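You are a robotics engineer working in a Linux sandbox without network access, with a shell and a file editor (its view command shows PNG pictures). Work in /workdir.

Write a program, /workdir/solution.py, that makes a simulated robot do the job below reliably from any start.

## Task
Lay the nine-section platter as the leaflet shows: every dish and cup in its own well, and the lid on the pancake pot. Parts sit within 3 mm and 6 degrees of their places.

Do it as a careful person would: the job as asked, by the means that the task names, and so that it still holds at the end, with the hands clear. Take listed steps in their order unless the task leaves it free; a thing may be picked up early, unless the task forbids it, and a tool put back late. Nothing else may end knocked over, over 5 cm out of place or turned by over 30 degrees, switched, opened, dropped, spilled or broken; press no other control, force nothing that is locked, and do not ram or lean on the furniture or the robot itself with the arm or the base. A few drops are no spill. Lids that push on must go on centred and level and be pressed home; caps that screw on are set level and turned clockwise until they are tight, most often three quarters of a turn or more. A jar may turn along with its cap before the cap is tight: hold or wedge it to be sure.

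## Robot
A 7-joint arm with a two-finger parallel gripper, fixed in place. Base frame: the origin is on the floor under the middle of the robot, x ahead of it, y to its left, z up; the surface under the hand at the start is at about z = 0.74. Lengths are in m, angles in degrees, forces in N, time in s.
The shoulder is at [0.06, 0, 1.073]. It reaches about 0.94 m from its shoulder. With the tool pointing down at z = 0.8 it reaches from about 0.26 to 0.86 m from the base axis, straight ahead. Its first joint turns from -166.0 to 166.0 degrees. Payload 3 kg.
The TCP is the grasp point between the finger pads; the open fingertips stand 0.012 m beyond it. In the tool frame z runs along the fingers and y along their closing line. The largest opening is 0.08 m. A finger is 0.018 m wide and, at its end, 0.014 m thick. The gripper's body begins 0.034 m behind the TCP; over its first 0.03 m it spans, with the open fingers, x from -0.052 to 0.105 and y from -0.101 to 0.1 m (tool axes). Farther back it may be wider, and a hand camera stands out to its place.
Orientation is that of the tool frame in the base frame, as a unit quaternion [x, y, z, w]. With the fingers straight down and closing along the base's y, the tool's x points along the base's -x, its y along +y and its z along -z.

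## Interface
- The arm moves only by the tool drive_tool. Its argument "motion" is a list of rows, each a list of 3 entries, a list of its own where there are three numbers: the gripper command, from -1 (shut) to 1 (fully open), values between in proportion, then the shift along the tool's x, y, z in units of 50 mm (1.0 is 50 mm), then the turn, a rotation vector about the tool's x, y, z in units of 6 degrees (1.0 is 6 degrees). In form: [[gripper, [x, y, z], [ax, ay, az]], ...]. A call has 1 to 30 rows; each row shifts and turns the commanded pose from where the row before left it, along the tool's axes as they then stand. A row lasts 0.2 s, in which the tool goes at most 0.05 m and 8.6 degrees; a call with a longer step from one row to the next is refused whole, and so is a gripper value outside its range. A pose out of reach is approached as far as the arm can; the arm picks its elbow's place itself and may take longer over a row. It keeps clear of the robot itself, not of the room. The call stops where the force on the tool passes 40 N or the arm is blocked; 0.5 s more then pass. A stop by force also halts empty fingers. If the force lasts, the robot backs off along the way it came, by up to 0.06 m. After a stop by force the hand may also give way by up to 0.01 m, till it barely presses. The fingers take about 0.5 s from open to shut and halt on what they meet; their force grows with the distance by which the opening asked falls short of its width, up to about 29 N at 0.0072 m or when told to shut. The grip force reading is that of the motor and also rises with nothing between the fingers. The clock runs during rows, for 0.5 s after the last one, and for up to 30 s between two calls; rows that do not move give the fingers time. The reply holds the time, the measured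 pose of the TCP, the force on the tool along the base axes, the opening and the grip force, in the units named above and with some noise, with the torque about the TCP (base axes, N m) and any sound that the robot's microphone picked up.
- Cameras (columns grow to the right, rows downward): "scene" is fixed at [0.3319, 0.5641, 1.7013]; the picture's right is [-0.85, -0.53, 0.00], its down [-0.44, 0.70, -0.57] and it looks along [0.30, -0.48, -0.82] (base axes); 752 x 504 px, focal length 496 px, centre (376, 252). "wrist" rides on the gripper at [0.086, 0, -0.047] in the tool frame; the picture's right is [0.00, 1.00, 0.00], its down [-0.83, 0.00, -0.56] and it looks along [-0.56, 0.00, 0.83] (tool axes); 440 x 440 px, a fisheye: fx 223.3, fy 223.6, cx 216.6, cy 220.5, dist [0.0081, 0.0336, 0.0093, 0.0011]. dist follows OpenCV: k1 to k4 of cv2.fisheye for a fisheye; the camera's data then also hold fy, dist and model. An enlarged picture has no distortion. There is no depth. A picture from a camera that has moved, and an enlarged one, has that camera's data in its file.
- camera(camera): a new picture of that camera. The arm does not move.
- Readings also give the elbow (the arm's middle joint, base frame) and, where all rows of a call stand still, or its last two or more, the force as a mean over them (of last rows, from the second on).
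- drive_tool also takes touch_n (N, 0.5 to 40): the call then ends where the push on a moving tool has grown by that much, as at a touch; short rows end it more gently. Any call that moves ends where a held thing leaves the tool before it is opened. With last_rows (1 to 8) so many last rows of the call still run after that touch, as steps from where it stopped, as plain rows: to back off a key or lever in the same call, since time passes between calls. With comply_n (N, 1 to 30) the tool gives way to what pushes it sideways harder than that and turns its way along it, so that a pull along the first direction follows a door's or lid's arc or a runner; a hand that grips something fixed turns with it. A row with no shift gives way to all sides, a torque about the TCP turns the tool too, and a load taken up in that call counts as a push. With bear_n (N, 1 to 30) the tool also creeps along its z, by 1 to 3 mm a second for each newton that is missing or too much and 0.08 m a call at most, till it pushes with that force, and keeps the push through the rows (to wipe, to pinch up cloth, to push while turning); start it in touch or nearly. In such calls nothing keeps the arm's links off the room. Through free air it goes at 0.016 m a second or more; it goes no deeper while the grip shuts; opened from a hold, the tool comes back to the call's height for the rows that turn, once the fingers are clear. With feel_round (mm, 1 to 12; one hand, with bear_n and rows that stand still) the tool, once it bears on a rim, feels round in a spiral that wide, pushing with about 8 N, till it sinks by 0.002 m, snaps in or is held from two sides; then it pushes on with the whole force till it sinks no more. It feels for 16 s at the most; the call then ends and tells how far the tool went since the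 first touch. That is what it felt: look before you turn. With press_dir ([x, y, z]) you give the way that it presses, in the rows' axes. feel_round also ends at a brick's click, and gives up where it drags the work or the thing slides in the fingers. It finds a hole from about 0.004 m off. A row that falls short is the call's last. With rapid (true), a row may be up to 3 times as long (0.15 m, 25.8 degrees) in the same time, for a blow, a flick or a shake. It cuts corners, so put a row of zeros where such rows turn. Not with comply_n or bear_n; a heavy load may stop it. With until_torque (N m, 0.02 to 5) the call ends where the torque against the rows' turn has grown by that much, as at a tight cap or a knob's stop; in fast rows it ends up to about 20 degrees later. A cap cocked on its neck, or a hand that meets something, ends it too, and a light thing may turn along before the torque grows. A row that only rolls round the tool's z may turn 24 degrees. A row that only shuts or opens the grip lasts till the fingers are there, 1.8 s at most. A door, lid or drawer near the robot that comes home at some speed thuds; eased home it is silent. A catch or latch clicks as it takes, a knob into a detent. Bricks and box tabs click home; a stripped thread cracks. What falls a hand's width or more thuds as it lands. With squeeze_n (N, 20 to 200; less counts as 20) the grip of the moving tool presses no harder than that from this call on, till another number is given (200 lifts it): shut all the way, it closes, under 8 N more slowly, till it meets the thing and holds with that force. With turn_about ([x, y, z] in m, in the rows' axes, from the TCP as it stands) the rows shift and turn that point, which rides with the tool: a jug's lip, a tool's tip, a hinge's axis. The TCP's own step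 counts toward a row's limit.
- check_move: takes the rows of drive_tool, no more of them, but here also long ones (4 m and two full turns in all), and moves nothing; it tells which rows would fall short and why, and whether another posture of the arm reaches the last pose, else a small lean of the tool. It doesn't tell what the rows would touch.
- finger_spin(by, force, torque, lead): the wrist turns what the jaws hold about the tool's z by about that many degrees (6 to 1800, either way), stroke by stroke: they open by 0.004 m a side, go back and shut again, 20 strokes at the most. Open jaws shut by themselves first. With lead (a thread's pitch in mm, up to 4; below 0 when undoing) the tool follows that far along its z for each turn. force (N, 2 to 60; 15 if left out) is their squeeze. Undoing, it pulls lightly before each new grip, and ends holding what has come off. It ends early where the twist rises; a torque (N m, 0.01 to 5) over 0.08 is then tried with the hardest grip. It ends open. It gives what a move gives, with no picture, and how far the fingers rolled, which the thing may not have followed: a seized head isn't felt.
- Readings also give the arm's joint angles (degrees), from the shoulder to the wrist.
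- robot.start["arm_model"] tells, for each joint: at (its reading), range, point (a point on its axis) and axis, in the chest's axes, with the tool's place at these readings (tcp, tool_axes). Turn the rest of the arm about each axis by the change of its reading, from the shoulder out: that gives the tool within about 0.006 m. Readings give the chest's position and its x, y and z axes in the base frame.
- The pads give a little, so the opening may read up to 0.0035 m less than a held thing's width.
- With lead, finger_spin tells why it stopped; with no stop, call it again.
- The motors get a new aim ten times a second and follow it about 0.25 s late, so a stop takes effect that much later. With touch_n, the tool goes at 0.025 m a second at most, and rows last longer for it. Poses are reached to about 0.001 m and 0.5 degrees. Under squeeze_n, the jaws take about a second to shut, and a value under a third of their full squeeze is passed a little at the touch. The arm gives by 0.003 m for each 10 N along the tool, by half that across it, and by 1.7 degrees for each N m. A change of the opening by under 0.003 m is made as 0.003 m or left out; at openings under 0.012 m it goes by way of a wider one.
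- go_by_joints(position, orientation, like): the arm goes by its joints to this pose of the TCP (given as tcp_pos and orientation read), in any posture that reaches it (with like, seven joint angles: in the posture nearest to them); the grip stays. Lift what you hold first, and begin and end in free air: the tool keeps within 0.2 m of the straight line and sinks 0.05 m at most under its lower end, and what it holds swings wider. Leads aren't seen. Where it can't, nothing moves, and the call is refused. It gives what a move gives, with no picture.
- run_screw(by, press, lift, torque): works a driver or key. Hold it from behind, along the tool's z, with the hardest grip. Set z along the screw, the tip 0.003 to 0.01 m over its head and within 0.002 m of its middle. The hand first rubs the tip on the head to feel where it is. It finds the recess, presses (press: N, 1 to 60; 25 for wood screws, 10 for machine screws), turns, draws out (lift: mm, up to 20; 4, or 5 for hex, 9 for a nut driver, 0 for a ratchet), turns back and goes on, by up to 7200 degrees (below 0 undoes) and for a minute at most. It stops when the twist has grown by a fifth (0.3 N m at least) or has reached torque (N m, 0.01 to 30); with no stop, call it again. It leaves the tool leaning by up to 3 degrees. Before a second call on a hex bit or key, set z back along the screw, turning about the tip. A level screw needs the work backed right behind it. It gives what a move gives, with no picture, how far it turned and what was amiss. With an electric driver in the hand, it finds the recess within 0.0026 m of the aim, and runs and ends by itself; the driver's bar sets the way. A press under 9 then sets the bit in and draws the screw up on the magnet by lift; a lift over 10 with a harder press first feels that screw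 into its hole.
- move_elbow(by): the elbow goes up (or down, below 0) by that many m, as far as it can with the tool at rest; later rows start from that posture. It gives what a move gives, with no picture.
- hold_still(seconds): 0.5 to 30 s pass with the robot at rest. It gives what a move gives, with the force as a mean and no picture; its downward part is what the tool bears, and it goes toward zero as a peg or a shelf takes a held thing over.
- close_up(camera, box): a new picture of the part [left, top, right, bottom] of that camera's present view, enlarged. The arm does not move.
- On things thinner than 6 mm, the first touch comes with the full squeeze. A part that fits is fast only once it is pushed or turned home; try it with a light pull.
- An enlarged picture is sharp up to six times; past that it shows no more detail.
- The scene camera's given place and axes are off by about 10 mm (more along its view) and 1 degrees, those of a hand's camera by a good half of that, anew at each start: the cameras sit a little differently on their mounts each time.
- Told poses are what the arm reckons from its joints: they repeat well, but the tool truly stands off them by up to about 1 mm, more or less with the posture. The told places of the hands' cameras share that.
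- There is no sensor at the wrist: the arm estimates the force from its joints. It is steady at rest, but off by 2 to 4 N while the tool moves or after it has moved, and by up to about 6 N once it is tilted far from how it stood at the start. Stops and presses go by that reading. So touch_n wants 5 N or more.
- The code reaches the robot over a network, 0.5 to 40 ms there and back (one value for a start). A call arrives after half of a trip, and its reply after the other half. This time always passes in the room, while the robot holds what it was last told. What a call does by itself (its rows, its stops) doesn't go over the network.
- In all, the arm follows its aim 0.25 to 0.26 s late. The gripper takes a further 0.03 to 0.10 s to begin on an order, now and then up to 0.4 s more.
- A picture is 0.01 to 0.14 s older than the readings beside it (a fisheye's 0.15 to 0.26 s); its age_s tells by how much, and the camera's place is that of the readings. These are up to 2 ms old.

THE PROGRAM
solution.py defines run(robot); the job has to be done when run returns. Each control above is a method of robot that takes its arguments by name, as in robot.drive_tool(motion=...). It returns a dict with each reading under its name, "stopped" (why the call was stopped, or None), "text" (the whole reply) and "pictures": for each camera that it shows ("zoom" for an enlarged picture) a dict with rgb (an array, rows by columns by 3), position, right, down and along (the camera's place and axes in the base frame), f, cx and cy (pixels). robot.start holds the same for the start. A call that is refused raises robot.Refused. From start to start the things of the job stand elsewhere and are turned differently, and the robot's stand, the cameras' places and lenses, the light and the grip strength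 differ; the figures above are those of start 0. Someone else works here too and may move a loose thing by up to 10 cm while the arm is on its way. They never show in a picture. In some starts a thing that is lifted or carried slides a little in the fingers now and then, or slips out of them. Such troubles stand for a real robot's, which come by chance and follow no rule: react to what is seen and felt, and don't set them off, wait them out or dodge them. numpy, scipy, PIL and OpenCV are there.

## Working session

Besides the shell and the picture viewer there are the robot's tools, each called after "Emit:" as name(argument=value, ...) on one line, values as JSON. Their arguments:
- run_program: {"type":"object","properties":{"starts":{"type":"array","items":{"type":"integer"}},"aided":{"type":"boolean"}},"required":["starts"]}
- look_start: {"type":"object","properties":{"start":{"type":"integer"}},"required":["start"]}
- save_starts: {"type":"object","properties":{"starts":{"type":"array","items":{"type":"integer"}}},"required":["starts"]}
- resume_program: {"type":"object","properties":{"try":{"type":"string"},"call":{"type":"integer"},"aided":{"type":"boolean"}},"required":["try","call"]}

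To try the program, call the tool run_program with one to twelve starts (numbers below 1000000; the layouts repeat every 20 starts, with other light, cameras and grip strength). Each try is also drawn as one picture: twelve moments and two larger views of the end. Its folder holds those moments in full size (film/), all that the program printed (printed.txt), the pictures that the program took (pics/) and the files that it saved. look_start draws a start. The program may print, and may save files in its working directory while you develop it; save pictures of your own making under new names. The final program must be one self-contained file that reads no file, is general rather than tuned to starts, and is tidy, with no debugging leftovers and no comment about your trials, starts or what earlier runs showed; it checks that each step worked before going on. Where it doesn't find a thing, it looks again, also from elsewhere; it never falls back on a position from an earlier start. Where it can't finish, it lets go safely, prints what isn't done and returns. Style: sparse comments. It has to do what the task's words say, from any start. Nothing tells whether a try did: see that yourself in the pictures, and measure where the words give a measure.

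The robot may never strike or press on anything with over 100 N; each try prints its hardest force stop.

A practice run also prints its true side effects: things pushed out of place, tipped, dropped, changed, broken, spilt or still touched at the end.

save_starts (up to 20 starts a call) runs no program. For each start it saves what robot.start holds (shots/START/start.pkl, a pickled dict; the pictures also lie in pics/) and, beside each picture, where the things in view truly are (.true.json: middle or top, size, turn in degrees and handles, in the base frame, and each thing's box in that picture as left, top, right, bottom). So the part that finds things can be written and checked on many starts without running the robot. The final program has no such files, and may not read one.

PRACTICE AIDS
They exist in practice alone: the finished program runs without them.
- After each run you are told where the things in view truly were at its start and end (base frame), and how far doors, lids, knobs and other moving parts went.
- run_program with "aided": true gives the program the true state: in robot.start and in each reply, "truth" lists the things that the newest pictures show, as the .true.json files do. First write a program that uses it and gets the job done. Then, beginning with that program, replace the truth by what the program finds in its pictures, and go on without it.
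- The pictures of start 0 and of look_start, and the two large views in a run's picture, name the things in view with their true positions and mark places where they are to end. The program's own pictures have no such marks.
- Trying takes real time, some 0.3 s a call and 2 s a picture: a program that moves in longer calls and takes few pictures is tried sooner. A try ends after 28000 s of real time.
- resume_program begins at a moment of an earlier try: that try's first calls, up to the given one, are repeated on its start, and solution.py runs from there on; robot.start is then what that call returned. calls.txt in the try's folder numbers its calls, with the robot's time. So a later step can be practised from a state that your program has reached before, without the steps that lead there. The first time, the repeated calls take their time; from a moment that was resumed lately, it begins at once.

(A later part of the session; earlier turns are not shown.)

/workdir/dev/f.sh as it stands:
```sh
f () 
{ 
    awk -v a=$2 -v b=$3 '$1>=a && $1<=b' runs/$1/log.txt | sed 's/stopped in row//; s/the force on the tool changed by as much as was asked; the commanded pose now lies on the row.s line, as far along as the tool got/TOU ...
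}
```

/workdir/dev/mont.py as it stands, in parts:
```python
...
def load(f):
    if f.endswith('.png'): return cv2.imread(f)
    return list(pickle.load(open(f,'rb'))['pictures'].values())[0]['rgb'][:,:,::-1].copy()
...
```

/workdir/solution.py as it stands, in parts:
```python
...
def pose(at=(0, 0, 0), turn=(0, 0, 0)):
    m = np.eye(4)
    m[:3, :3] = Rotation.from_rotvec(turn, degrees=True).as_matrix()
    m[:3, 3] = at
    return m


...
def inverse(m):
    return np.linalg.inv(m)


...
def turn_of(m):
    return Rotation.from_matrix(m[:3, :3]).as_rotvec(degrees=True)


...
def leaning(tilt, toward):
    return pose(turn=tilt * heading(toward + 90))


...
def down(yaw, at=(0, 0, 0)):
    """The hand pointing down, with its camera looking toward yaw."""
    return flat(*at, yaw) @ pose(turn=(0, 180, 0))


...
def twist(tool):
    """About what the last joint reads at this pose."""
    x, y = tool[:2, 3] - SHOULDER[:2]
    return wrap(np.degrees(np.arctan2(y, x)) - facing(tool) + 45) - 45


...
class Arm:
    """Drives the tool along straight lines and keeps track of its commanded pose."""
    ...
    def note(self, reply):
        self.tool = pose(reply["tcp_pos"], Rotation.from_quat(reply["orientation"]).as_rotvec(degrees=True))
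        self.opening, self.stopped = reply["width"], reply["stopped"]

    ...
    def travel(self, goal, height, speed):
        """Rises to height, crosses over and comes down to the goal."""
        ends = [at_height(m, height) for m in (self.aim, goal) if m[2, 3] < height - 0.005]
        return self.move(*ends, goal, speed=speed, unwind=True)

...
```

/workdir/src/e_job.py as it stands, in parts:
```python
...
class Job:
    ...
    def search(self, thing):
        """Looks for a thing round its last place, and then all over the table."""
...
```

View /workdir/dev/o.png

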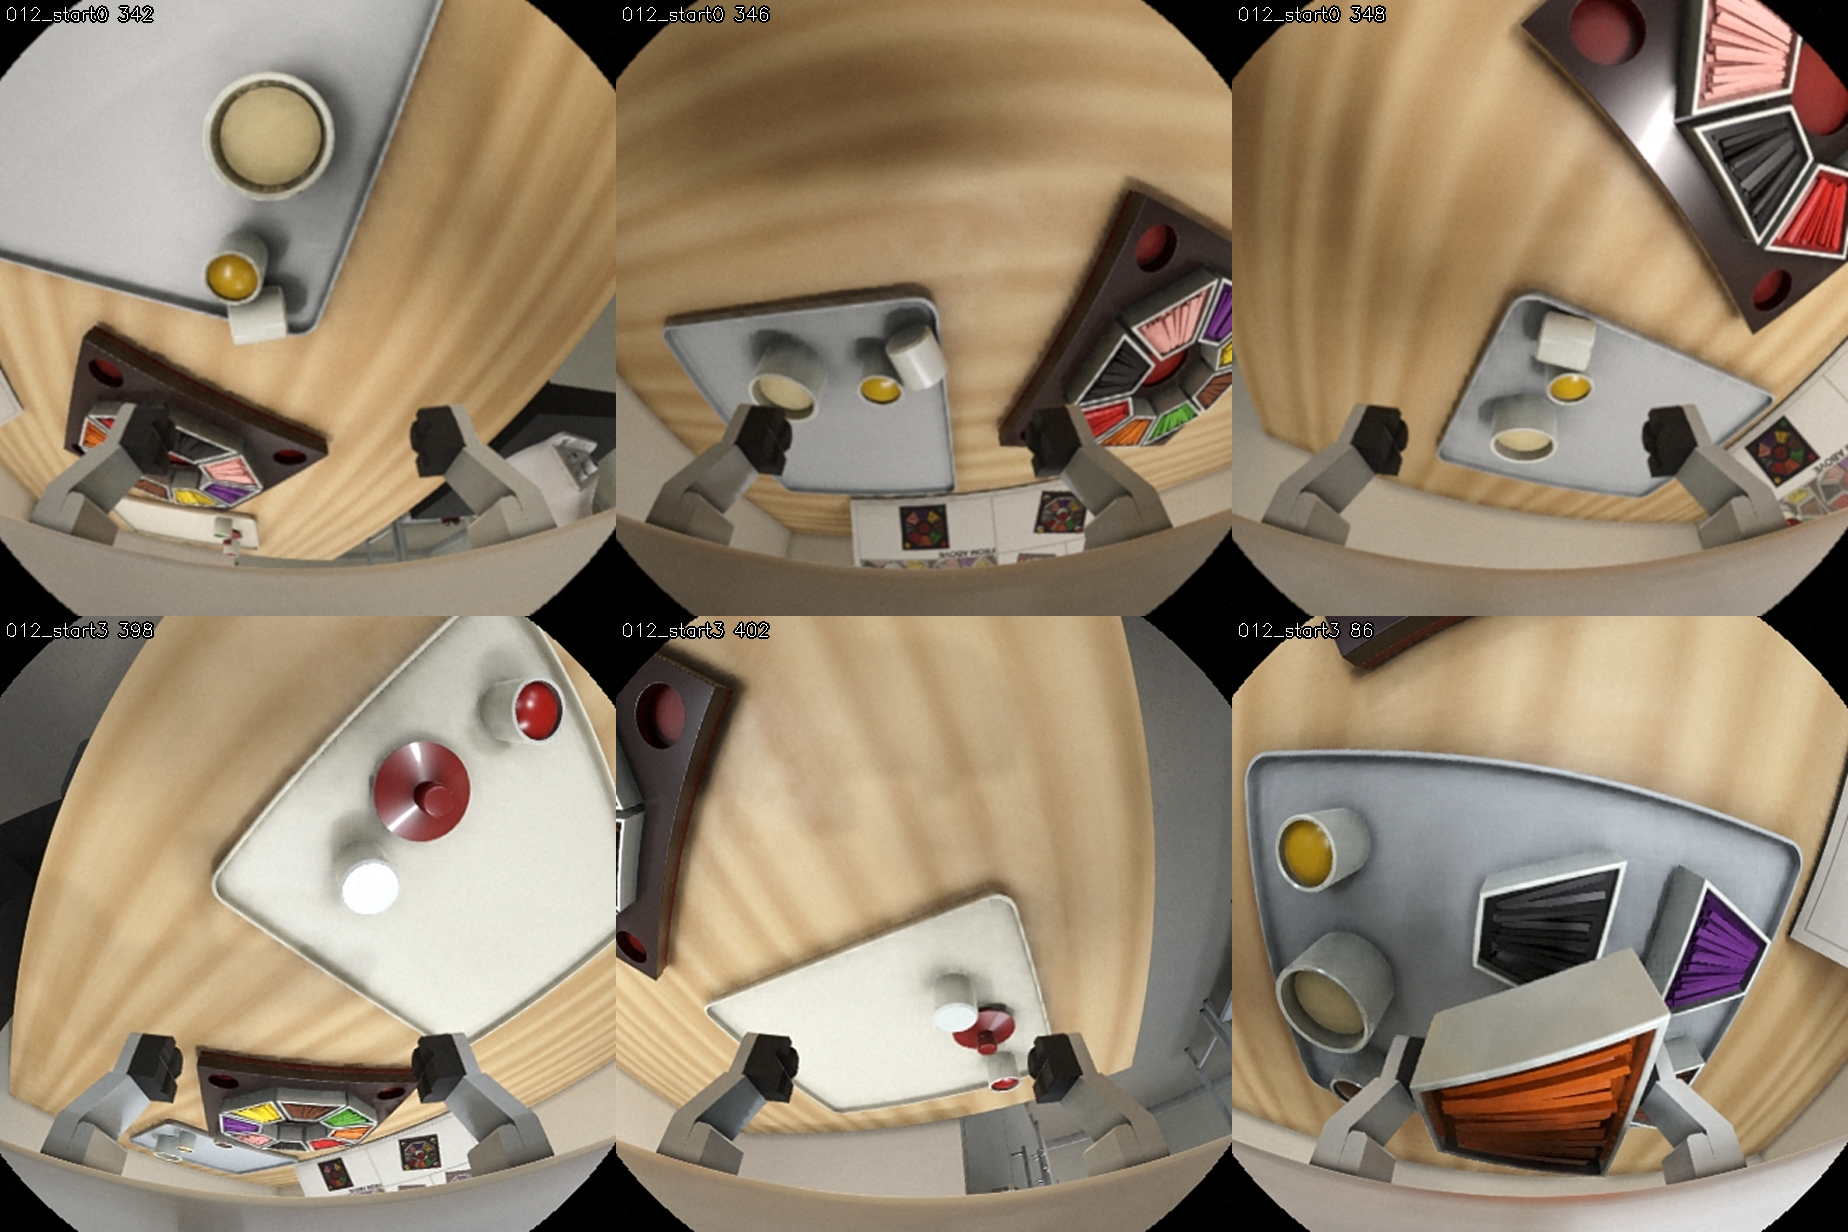

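```bash
cd /workdir && . dev/f.sh; f 012_start0 541 556 170 | grep -v measure; echo; f 012_start0 699 704 170| grep -v measure; echo; f 012_start0 801 816 170 | grep -v "measure\|platter"; python3 - <<'E'
import pickle
st=pickle.load(open('/workdir/shots/0/start.pkl','rb'))
m=st['arm_model']; print(type(m)); print(str(m)[:1500]); print([k for k in st])
E
```

```text
541 1221.6   platter True [586.6 14.4 739.5] y-22.2 t0.2 n58 a0.97 TRUE [587.  15. 751.] y-22.0 t0
541 1221.6 PICK pancake pot ODD cost 11.9 w 58.0 open 76.0 pitch 70 slant 25 room 2.7 mid [ 524.7 -136.   773.7] t90 TRUE [ 525. -139.  769.] y26.0 t90
542 1223.5  move True [ 496.3 -112.1  828.7] psi -68 tw 54 sl 25 err [-0.2  0.2 -0. ]  w 0.0758
543 1226.6  move True [ 516.5 -122.9  778.7] psi -68 tw 53 sl 25 err [-0.6 -0.4  0.2] {'touch_n': 6.0} w 0.0758
545 1229.8  move True [ 516.1 -123.2  831.5] psi -68 tw 53 sl 25 err [-0.2  0.4  0.4]  w 0.0576
545 1229.8 TROUBLE it is held askew and must be set down first
545 1229.8 LET_GO
545 1229.8 SET_DOWN
546 1233.5  move True [ 580.  -320.   841.9] psi -90 tw 58 sl 50 err [0.7 0.1 0.2]  w 0.0576
547 1236.4    stop:  5: TOUCH | F [-3.6, 0.7, -3.0] w 0.0576 | 
547 1236.4  move False [ 580.4 -319.9  778.9] psi -90 tw 58 sl 50 err [-0.   0.5 14.4] {'touch_n': 6.0} w 0.0576
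547 1236.4 RELEASE pancake pot off [123.1 -318.3 7.9] y-157.9 t20.1 open 0.0696
549 1239.2  move False [ 580.3 -377.3  841.7] psi -90 tw 54 sl 50 err [ 0.6  8.1 -5.4]  w 0.0695
550 1240.2  move False [ 580.3 -400.5  880. ] psi -90 tw 52 sl 50 err [  0.5  31.7 -42.6]  w 0.0695
550 1240.2 LAY pancake pot
551 1241.2  move False [ 580.4 -326.8  858. ] psi -90 tw 58 sl 0 err [ -0.7 -41.  -18.1]  w 0.0754
551 1241.2 TROUBLE the arm was stopped on its way
551 1241.2 LET_GO
552 1242.2  move False [ 579.9 -398.6  880. ] psi -90 tw 53 sl 50 err [  0.7  31.4 -38.5]  w 0.0754
552 1242.2 LAY pancake pot
553 1245.2  move True [ 580.4 -326.8  858. ] psi -90 tw 58 sl 0 err [-0.2  0.1  1.3]  w 0.0754
554 1245.2 PICK pancake pot plain cost 0.1 w 58.0 open 76.0 pitch -0 slant 1 room 46.1 mid [ 579.7 -313.8  763.8] t1 TRUE [ 580. -312.  764.] y24.0 t0
555 1247.0  move True [ 579.6 -312.9  837.8] psi -90 tw 59 sl 1 err [0.2 0.2 0.5]  w 0.0754
556 1250.1  move True [ 579.7 -313.6  782.8] psi -90 tw 59 sl 1 err [ 0.2 -0.   0.1] {'touch_n': 6.0} w 0.0754

699 1565.1  move True [446.4 -43.4 880. ] psi -177 tw -189 sl 3 err [-0.9  0.3 -0.6]  w 0.0521
699 1565.1 LAY bean paste cup
700 1567.5  move True [448.3 -63.4 842.1] psi -180 tw -190 sl 16 err [-0.3  0.4  0.3]  w 0.0521
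701 1567.5   platter True [586.7 14.2 738.4] y-22.1 t0.2 n78 a0.99 TRUE [587.  15. 751.] y-22.0 t0
701 1567.5 PICK bean paste cup ODD cost 50.3 w 34.0 open 52.0 pitch 100 slant 16 room -3.9 mid [436.3 -43.4 768.7] t103 TRUE [ 526. -245.  761.] y-77.0 t90
702 1569.5  move True [447.2 -58.2 822.8] psi -180 tw -189 sl 16 err [-0.   0.2  0.3]  w 0.0521
703 1572.0  move False [444.3 -43.8 769.8] psi -180 tw -187 sl 16 err [ 0.8 -2.3 12.5] {'touch_n': 6.0} w 0.0521
703 1572.0 TROUBLE the fingers met something on their way down
703 1572.0 LET_GO

801 1812.5 PICK bean paste cup ODD cost 33.5 w 34.0 open 52.0 pitch 100 slant 20 room 2.1 mid [452.4 -40.9 778.8] t119 TRUE [ 526. -245.  761.] y-77.0 t90
802 1813.9  move True [427.2 -50.2 829.3] psi 9 tw -17 sl 20 err [ 0.2  0.2 -0.1]  w 0.0519
803 1816.8  move False [444.5 -42.2 777.7] psi 9 tw -15 sl 20 err [-0.8 -0.2  1.8] {'touch_n': 6.0} w 0.0519
805 1818.9 TROUBLE the fingers did not close on it
805 1818.9 LET_GO
807 1822.8  move True [431.3 -48.3 880. ] psi 9 tw -16 sl 20 err [0.3 0.  0.2]  w 0.0258
807 1822.8 LAY bean paste cup
808 1824.3  move True [420.9 -53.1 848.1] psi 9 tw -17 sl 20 err [-0.3 -0.2 -0.3]  w 0.0519
809 1824.3 PICK bean paste cup ODD cost 43.0 w 34.0 open 52.0 pitch 90 slant 30 room 1.1 mid [452.4 -40.9 778.8] t119 TRUE [ 526. -245.  761.] y-77.0 t90
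810 1826.3  move True [418.1 -51.5 825.1] psi 8 tw -16 sl 30 err [ 0.5 -0.1 -0.2]  w 0.0519
811 1828.1  move False [444.  -42.3 777.5] psi 8 tw -14 sl 30 err [-10.2  -3.7  20.9] {'touch_n': 6.0} w 0.0519
811 1828.1 TROUBLE the fingers met something on their way down
811 1828.1 LET_GO
812 1829.8  move False [414.1 -53.  880. ] psi 8 tw -16 sl 30 err [  0.6   0.2 -38.7]  w 0.0519
812 1829.8 LAY bean paste cup
813 1830.8  move False [408.7 -54.9 842.4] psi 8 tw -17 sl 30 err [ 6.1  2.1 -1.2]  w 0.0519
813 1830.8 TROUBLE the arm was stopped on its way
813 1830.8 LET_GO
813 1830.8 LAY bean paste cup
814 1831.7  move False [408.7 -54.9 842.4] psi 8 tw -17 sl 30 err [ 6.1  2.1 -1.2]  w 0.0519
814 1831.7 TROUBLE the arm was stopped on its way
814 1831.7 LET_GO
814 1831.7 INSPECT
815 1832.5  move False [588.5  14.9 920. ] psi -0 tw 2 sl 0 err [-173.7  -67.7  -78.8]  w 0.0519
815 1832.5 TROUBLE the arm was stopped on its way
815 1832.5 LET_GO
816 1833.2  move False [ 398.    10.9 1048.1] psi -0 tw 2 sl 0 err [  16.8  -63.7 -206.9]  w 0.0519
816 1833.2 END
<class 'dict'>
{'at': [3.41, -36.98, -1.54, 156.93, -1.03, 59.91, 2.78], 'range': [[-164.0, 164.0], [-99.0, 99.0], [-164.0, 164.0], [6.0, 174.0], [-164.0, 164.0], [-33.0, 179.0], [-209.0, 119.0]], 'point': [[0.06, 0.0, 0.0], [0.06, 0.0, 0.0], [-0.1298, -0.0113, 0.2524], [-0.0639, -0.0096, 0.302], [0.3097, 0.0065, 0.1818], [0.3097, 0.0065, 0.1818], [0.3978, 0.0107, 0.075]], 'axis': [[0.0, 0.0, 1.0], [-0.0594, 0.9982, 0.0], [-0.6005, -0.0358, 0.7988], [-0.0379, 0.9992, 0.0162], [0.8655, 0.041, -0.4993], [-0.047, 0.9989, 0.0005], [0.0023, 0.0007, -1.0]], 'slides': [False, False, False, False, False, False, False], 'tcp': [0.3981, 0.0108, -0.025], 'tool_axes': [[-1.0, 0.0016, -0.0023], [0.0016, 1.0, 0.0007], [0.0023, 0.0007, -1.0]]}
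['stopped', 'text', 't', 'tcp_pos', 'orientation', 'wrist_force', 'moment', 'width', 'grasp_force', 'joint angles', 'elbow', 'chest position', 'chest axes', 'pictures', 'arm_model']
```

```bash
cd /workdir && cat > dev/x5.py <<'E'
def run(robot):
    arm=Arm(robot); rest=arm.tool.copy(); J0=robot.start['joint angles']
    last={}
    dt=robot.drive_tool
    class P:
        start=robot.start
        def drive_tool(s,**k):
            last['r']=dt(**k); return last['r']
    arm.robot=P()
    def go(tag,m):
        ok=arm.travel(m,0.88,0.22); r=last['r']
        print(tag,ok,np.round(r['joint angles']).astype(int).tolist(),'tw %.0f'%twist(m))
        if not ok: print('    ',' | '.join(l for l in r['text'].split('\n') if ':' not in l[:16] or 'short' in l)[:330])
        return ok
    def tilted(x,y,z,psi,tilt,toward): return pose((x,y,z))@leaning(tilt,toward)@down(psi)
    for tag,m in [('out22',tilted(.631,.261,.88,-4,22,135)),('out42',tilted(.66,.296,.86,-18,42,200)),('up',down(90,(.371,.588,.87))),
                  ('near30',tilted(.418,-.051,.86,8,30,188)),('up',down(0,(.588,.015,.92))),
                  ('side50',tilted(.4,.2,.86,-60,50,-60)),('up',down(0,(.4,.2,.88))),('in50',tilted(.4,.2,.86,25,50,25)),('up',down(0,(.4,.2,.88)))]:
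        if not go(tag,m):
            s=inverse(arm.tool)@m
            print('   check:',robot.check_move(motion=[[1,(s[:3,3]/.05).tolist(),(turn_of(s)/6).tolist()]])['text'][:300])
            if tag=='up':
                r=robot.go_by_joints(position=m[:3,3].tolist(),orientation=Rotation.from_matrix(m[:3,:3]).as_quat().tolist(),like=J0)
                arm.note(r); arm.aim=arm.tool.copy(); print('   joints',np.round(r['joint angles']),r['stopped'])
E
cat src/a_*.py src/b_*.py src/c_*.py dev/x5.py > solution.py
```

```text
(no output)
```

Emit:
run_program(starts=[3], aided=true)

```text
start 3: the program ran to its end; ended at 34 s after 9 calls; force stops 0; side effects: none; picture: runs/013_start3/film.png
truly, at the start (base frame, m): lacquer platter middle [0.592, 0.164, 0.751], turned -58.0 degrees; carrot dish middle [0.653, -0.231, 0.759], turned -90.0 degrees; cucumber dish middle [0.738, 0.576, 0.759], turned -88.0 degrees; beef dish middle [0.745, -0.231, 0.759], turned -90.0 degrees; egg yolk dish middle [0.646, 0.573, 0.759], turned 92.0 degrees; cabbage dish middle [0.745, -0.121, 0.759], turned 90.0 degrees; shrimp dish middle [0.741, 0.466, 0.759], turned 92.0 degrees; mushroom dish middle [0.653, -0.121, 0.759], turned -90.0 degrees; pepper dish middle [0.649, 0.463, 0.759], turned -88.0 degrees; mustard cup middle [0.548, -0.096, 0.761], turned 0.0 degrees; chilli paste cup middle [0.54, 0.595, 0.761], turned 2.0 degrees; pesto cup middle [0.545, 0.435, 0.761], turned 2.0 degrees; bean paste cup middle [0.548, -0.256, 0.761], turned 0.0 degrees; pancake pot middle [0.548, -0.176, 0.764], turned 0.0 degrees; pancake pot lid middle [0.542, 0.515, 0.759], turned 2.0 degrees; grey topping tray middle [0.643, -0.176, 0.747], turned -90.0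 degrees
truly, at the end (base frame, m): lacquer platter middle [0.592, 0.164, 0.751], turned -58.0 degrees; carrot dish middle [0.653, -0.231, 0.759], turned -90.0 degrees; cucumber dish middle [0.738, 0.576, 0.759], turned -88.0 degrees; beef dish middle [0.745, -0.231, 0.759], turned -90.0 degrees; egg yolk dish middle [0.646, 0.573, 0.759], turned 92.0 degrees; cabbage dish middle [0.745, -0.121, 0.759], turned 90.0 degrees; shrimp dish middle [0.741, 0.466, 0.759], turned 92.0 degrees; mushroom dish middle [0.653, -0.121, 0.759], turned -90.0 degrees; pepper dish middle [0.649, 0.463, 0.759], turned -88.0 degrees; mustard cup middle [0.548, -0.096, 0.761], turned 0.0 degrees; chilli paste cup middle [0.54, 0.595, 0.761], turned 2.0 degrees; pesto cup middle [0.545, 0.435, 0.761], turned 2.0 degrees; bean paste cup middle [0.548, -0.256, 0.761], turned 0.0 degrees; pancake pot middle [0.548, -0.176, 0.764], turned 0.0 degrees; pancake pot lid middle [0.542, 0.515, 0.759], turned 2.0 degrees; cream topping tray middle [0.637, 0.518, 0.747], turned -88.0 degrees
out22 True [39, 27, -12, 114, -28, 36, 55] tw 26
out42 True [46, 38, -24, 123, -18, -21, 70] tw 53
up True [18, 50, 53, 98, -47, 57, -1] tw -28
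near30 True [-24, -1, 23, 157, 136, 7, -144] tw -16
up True [-34, 12, 35, 131, -10, 40, 9] tw 2
side50 True [-30, 14, 43, 147, 50, 53, 32] tw 90
up True [-16, -6, 49, 157, 9, 27, 24] tw 30
in50 True [-12, 32, 42, 120, -13, 87, 18] tw 5
up True [-19, -6, 51, 157, 11, 27, 23] tw 30
```

```bash
cd /workdir && cat > dev/t20.py <<'E'
import glob,re,numpy as np,collections
S=collections.defaultdict(list)
for f in glob.glob('runs/0[01][09 2]_*/log.txt'):
    old='012' not in f
    for l in open(f):
        m=re.search(r'^ *(\d+).*measure (.*?) \[(\S+) (\S+) (\S+)\] y\S+ t(\S+) was .* a(\S+) c(\S+) TRUE \[ *(\S+) +(\S+) +(\S+)\] y\S+ t(\S+)',l)
        if not m: continue
        n=int(m[1]); kind=m[2].split()[-1]; x,y,z,t,a,c,X,Y,Z,T=map(float,m.groups()[2:])
        if t>5 or T>5: k='tilted'
        else: k='ok' if np.hypot(x-X,y-Y)<5 else 'BAD'
        S[kind,k,'survey' if n<16 else 'later'].append(a)
for k in sorted(S): print(k,len(S[k]),np.percentile(S[k],[0,2,10,50]).round(2))
E
python3 dev/t20.py
```

```text
('cup', 'ok', 'later') 243 [0.72 0.85 0.95 0.99]
('cup', 'ok', 'survey') 40 [0.89 0.91 0.94 0.98]
('cup', 'tilted', 'later') 34 [0.63 0.66 0.73 0.82]
('dish', 'BAD', 'later') 4 [0.72 0.72 0.72 0.74]
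('dish', 'ok', 'later') 512 [0.59 0.88 0.98 1.  ]
('dish', 'ok', 'survey') 80 [0.91 0.93 0.97 0.99]
('dish', 'tilted', 'later') 27 [0.73 0.75 0.8  0.99]
('lid', 'ok', 'later') 79 [0.83 0.85 0.87 0.97]
('lid', 'ok', 'survey') 9 [0.96 0.96 0.97 0.99]
('lid', 'tilted', 'later') 2 [0.99 0.99 0.99 0.99]
('pot', 'BAD', 'survey') 1 [1. 1. 1. 1.]
('pot', 'ok', 'later') 81 [0.89 0.91 0.95 0.99]
('pot', 'ok', 'survey') 9 [1. 1. 1. 1.]
('pot', 'tilted', 'later') 1 [0.73 0.73 0.73 0.73]
```

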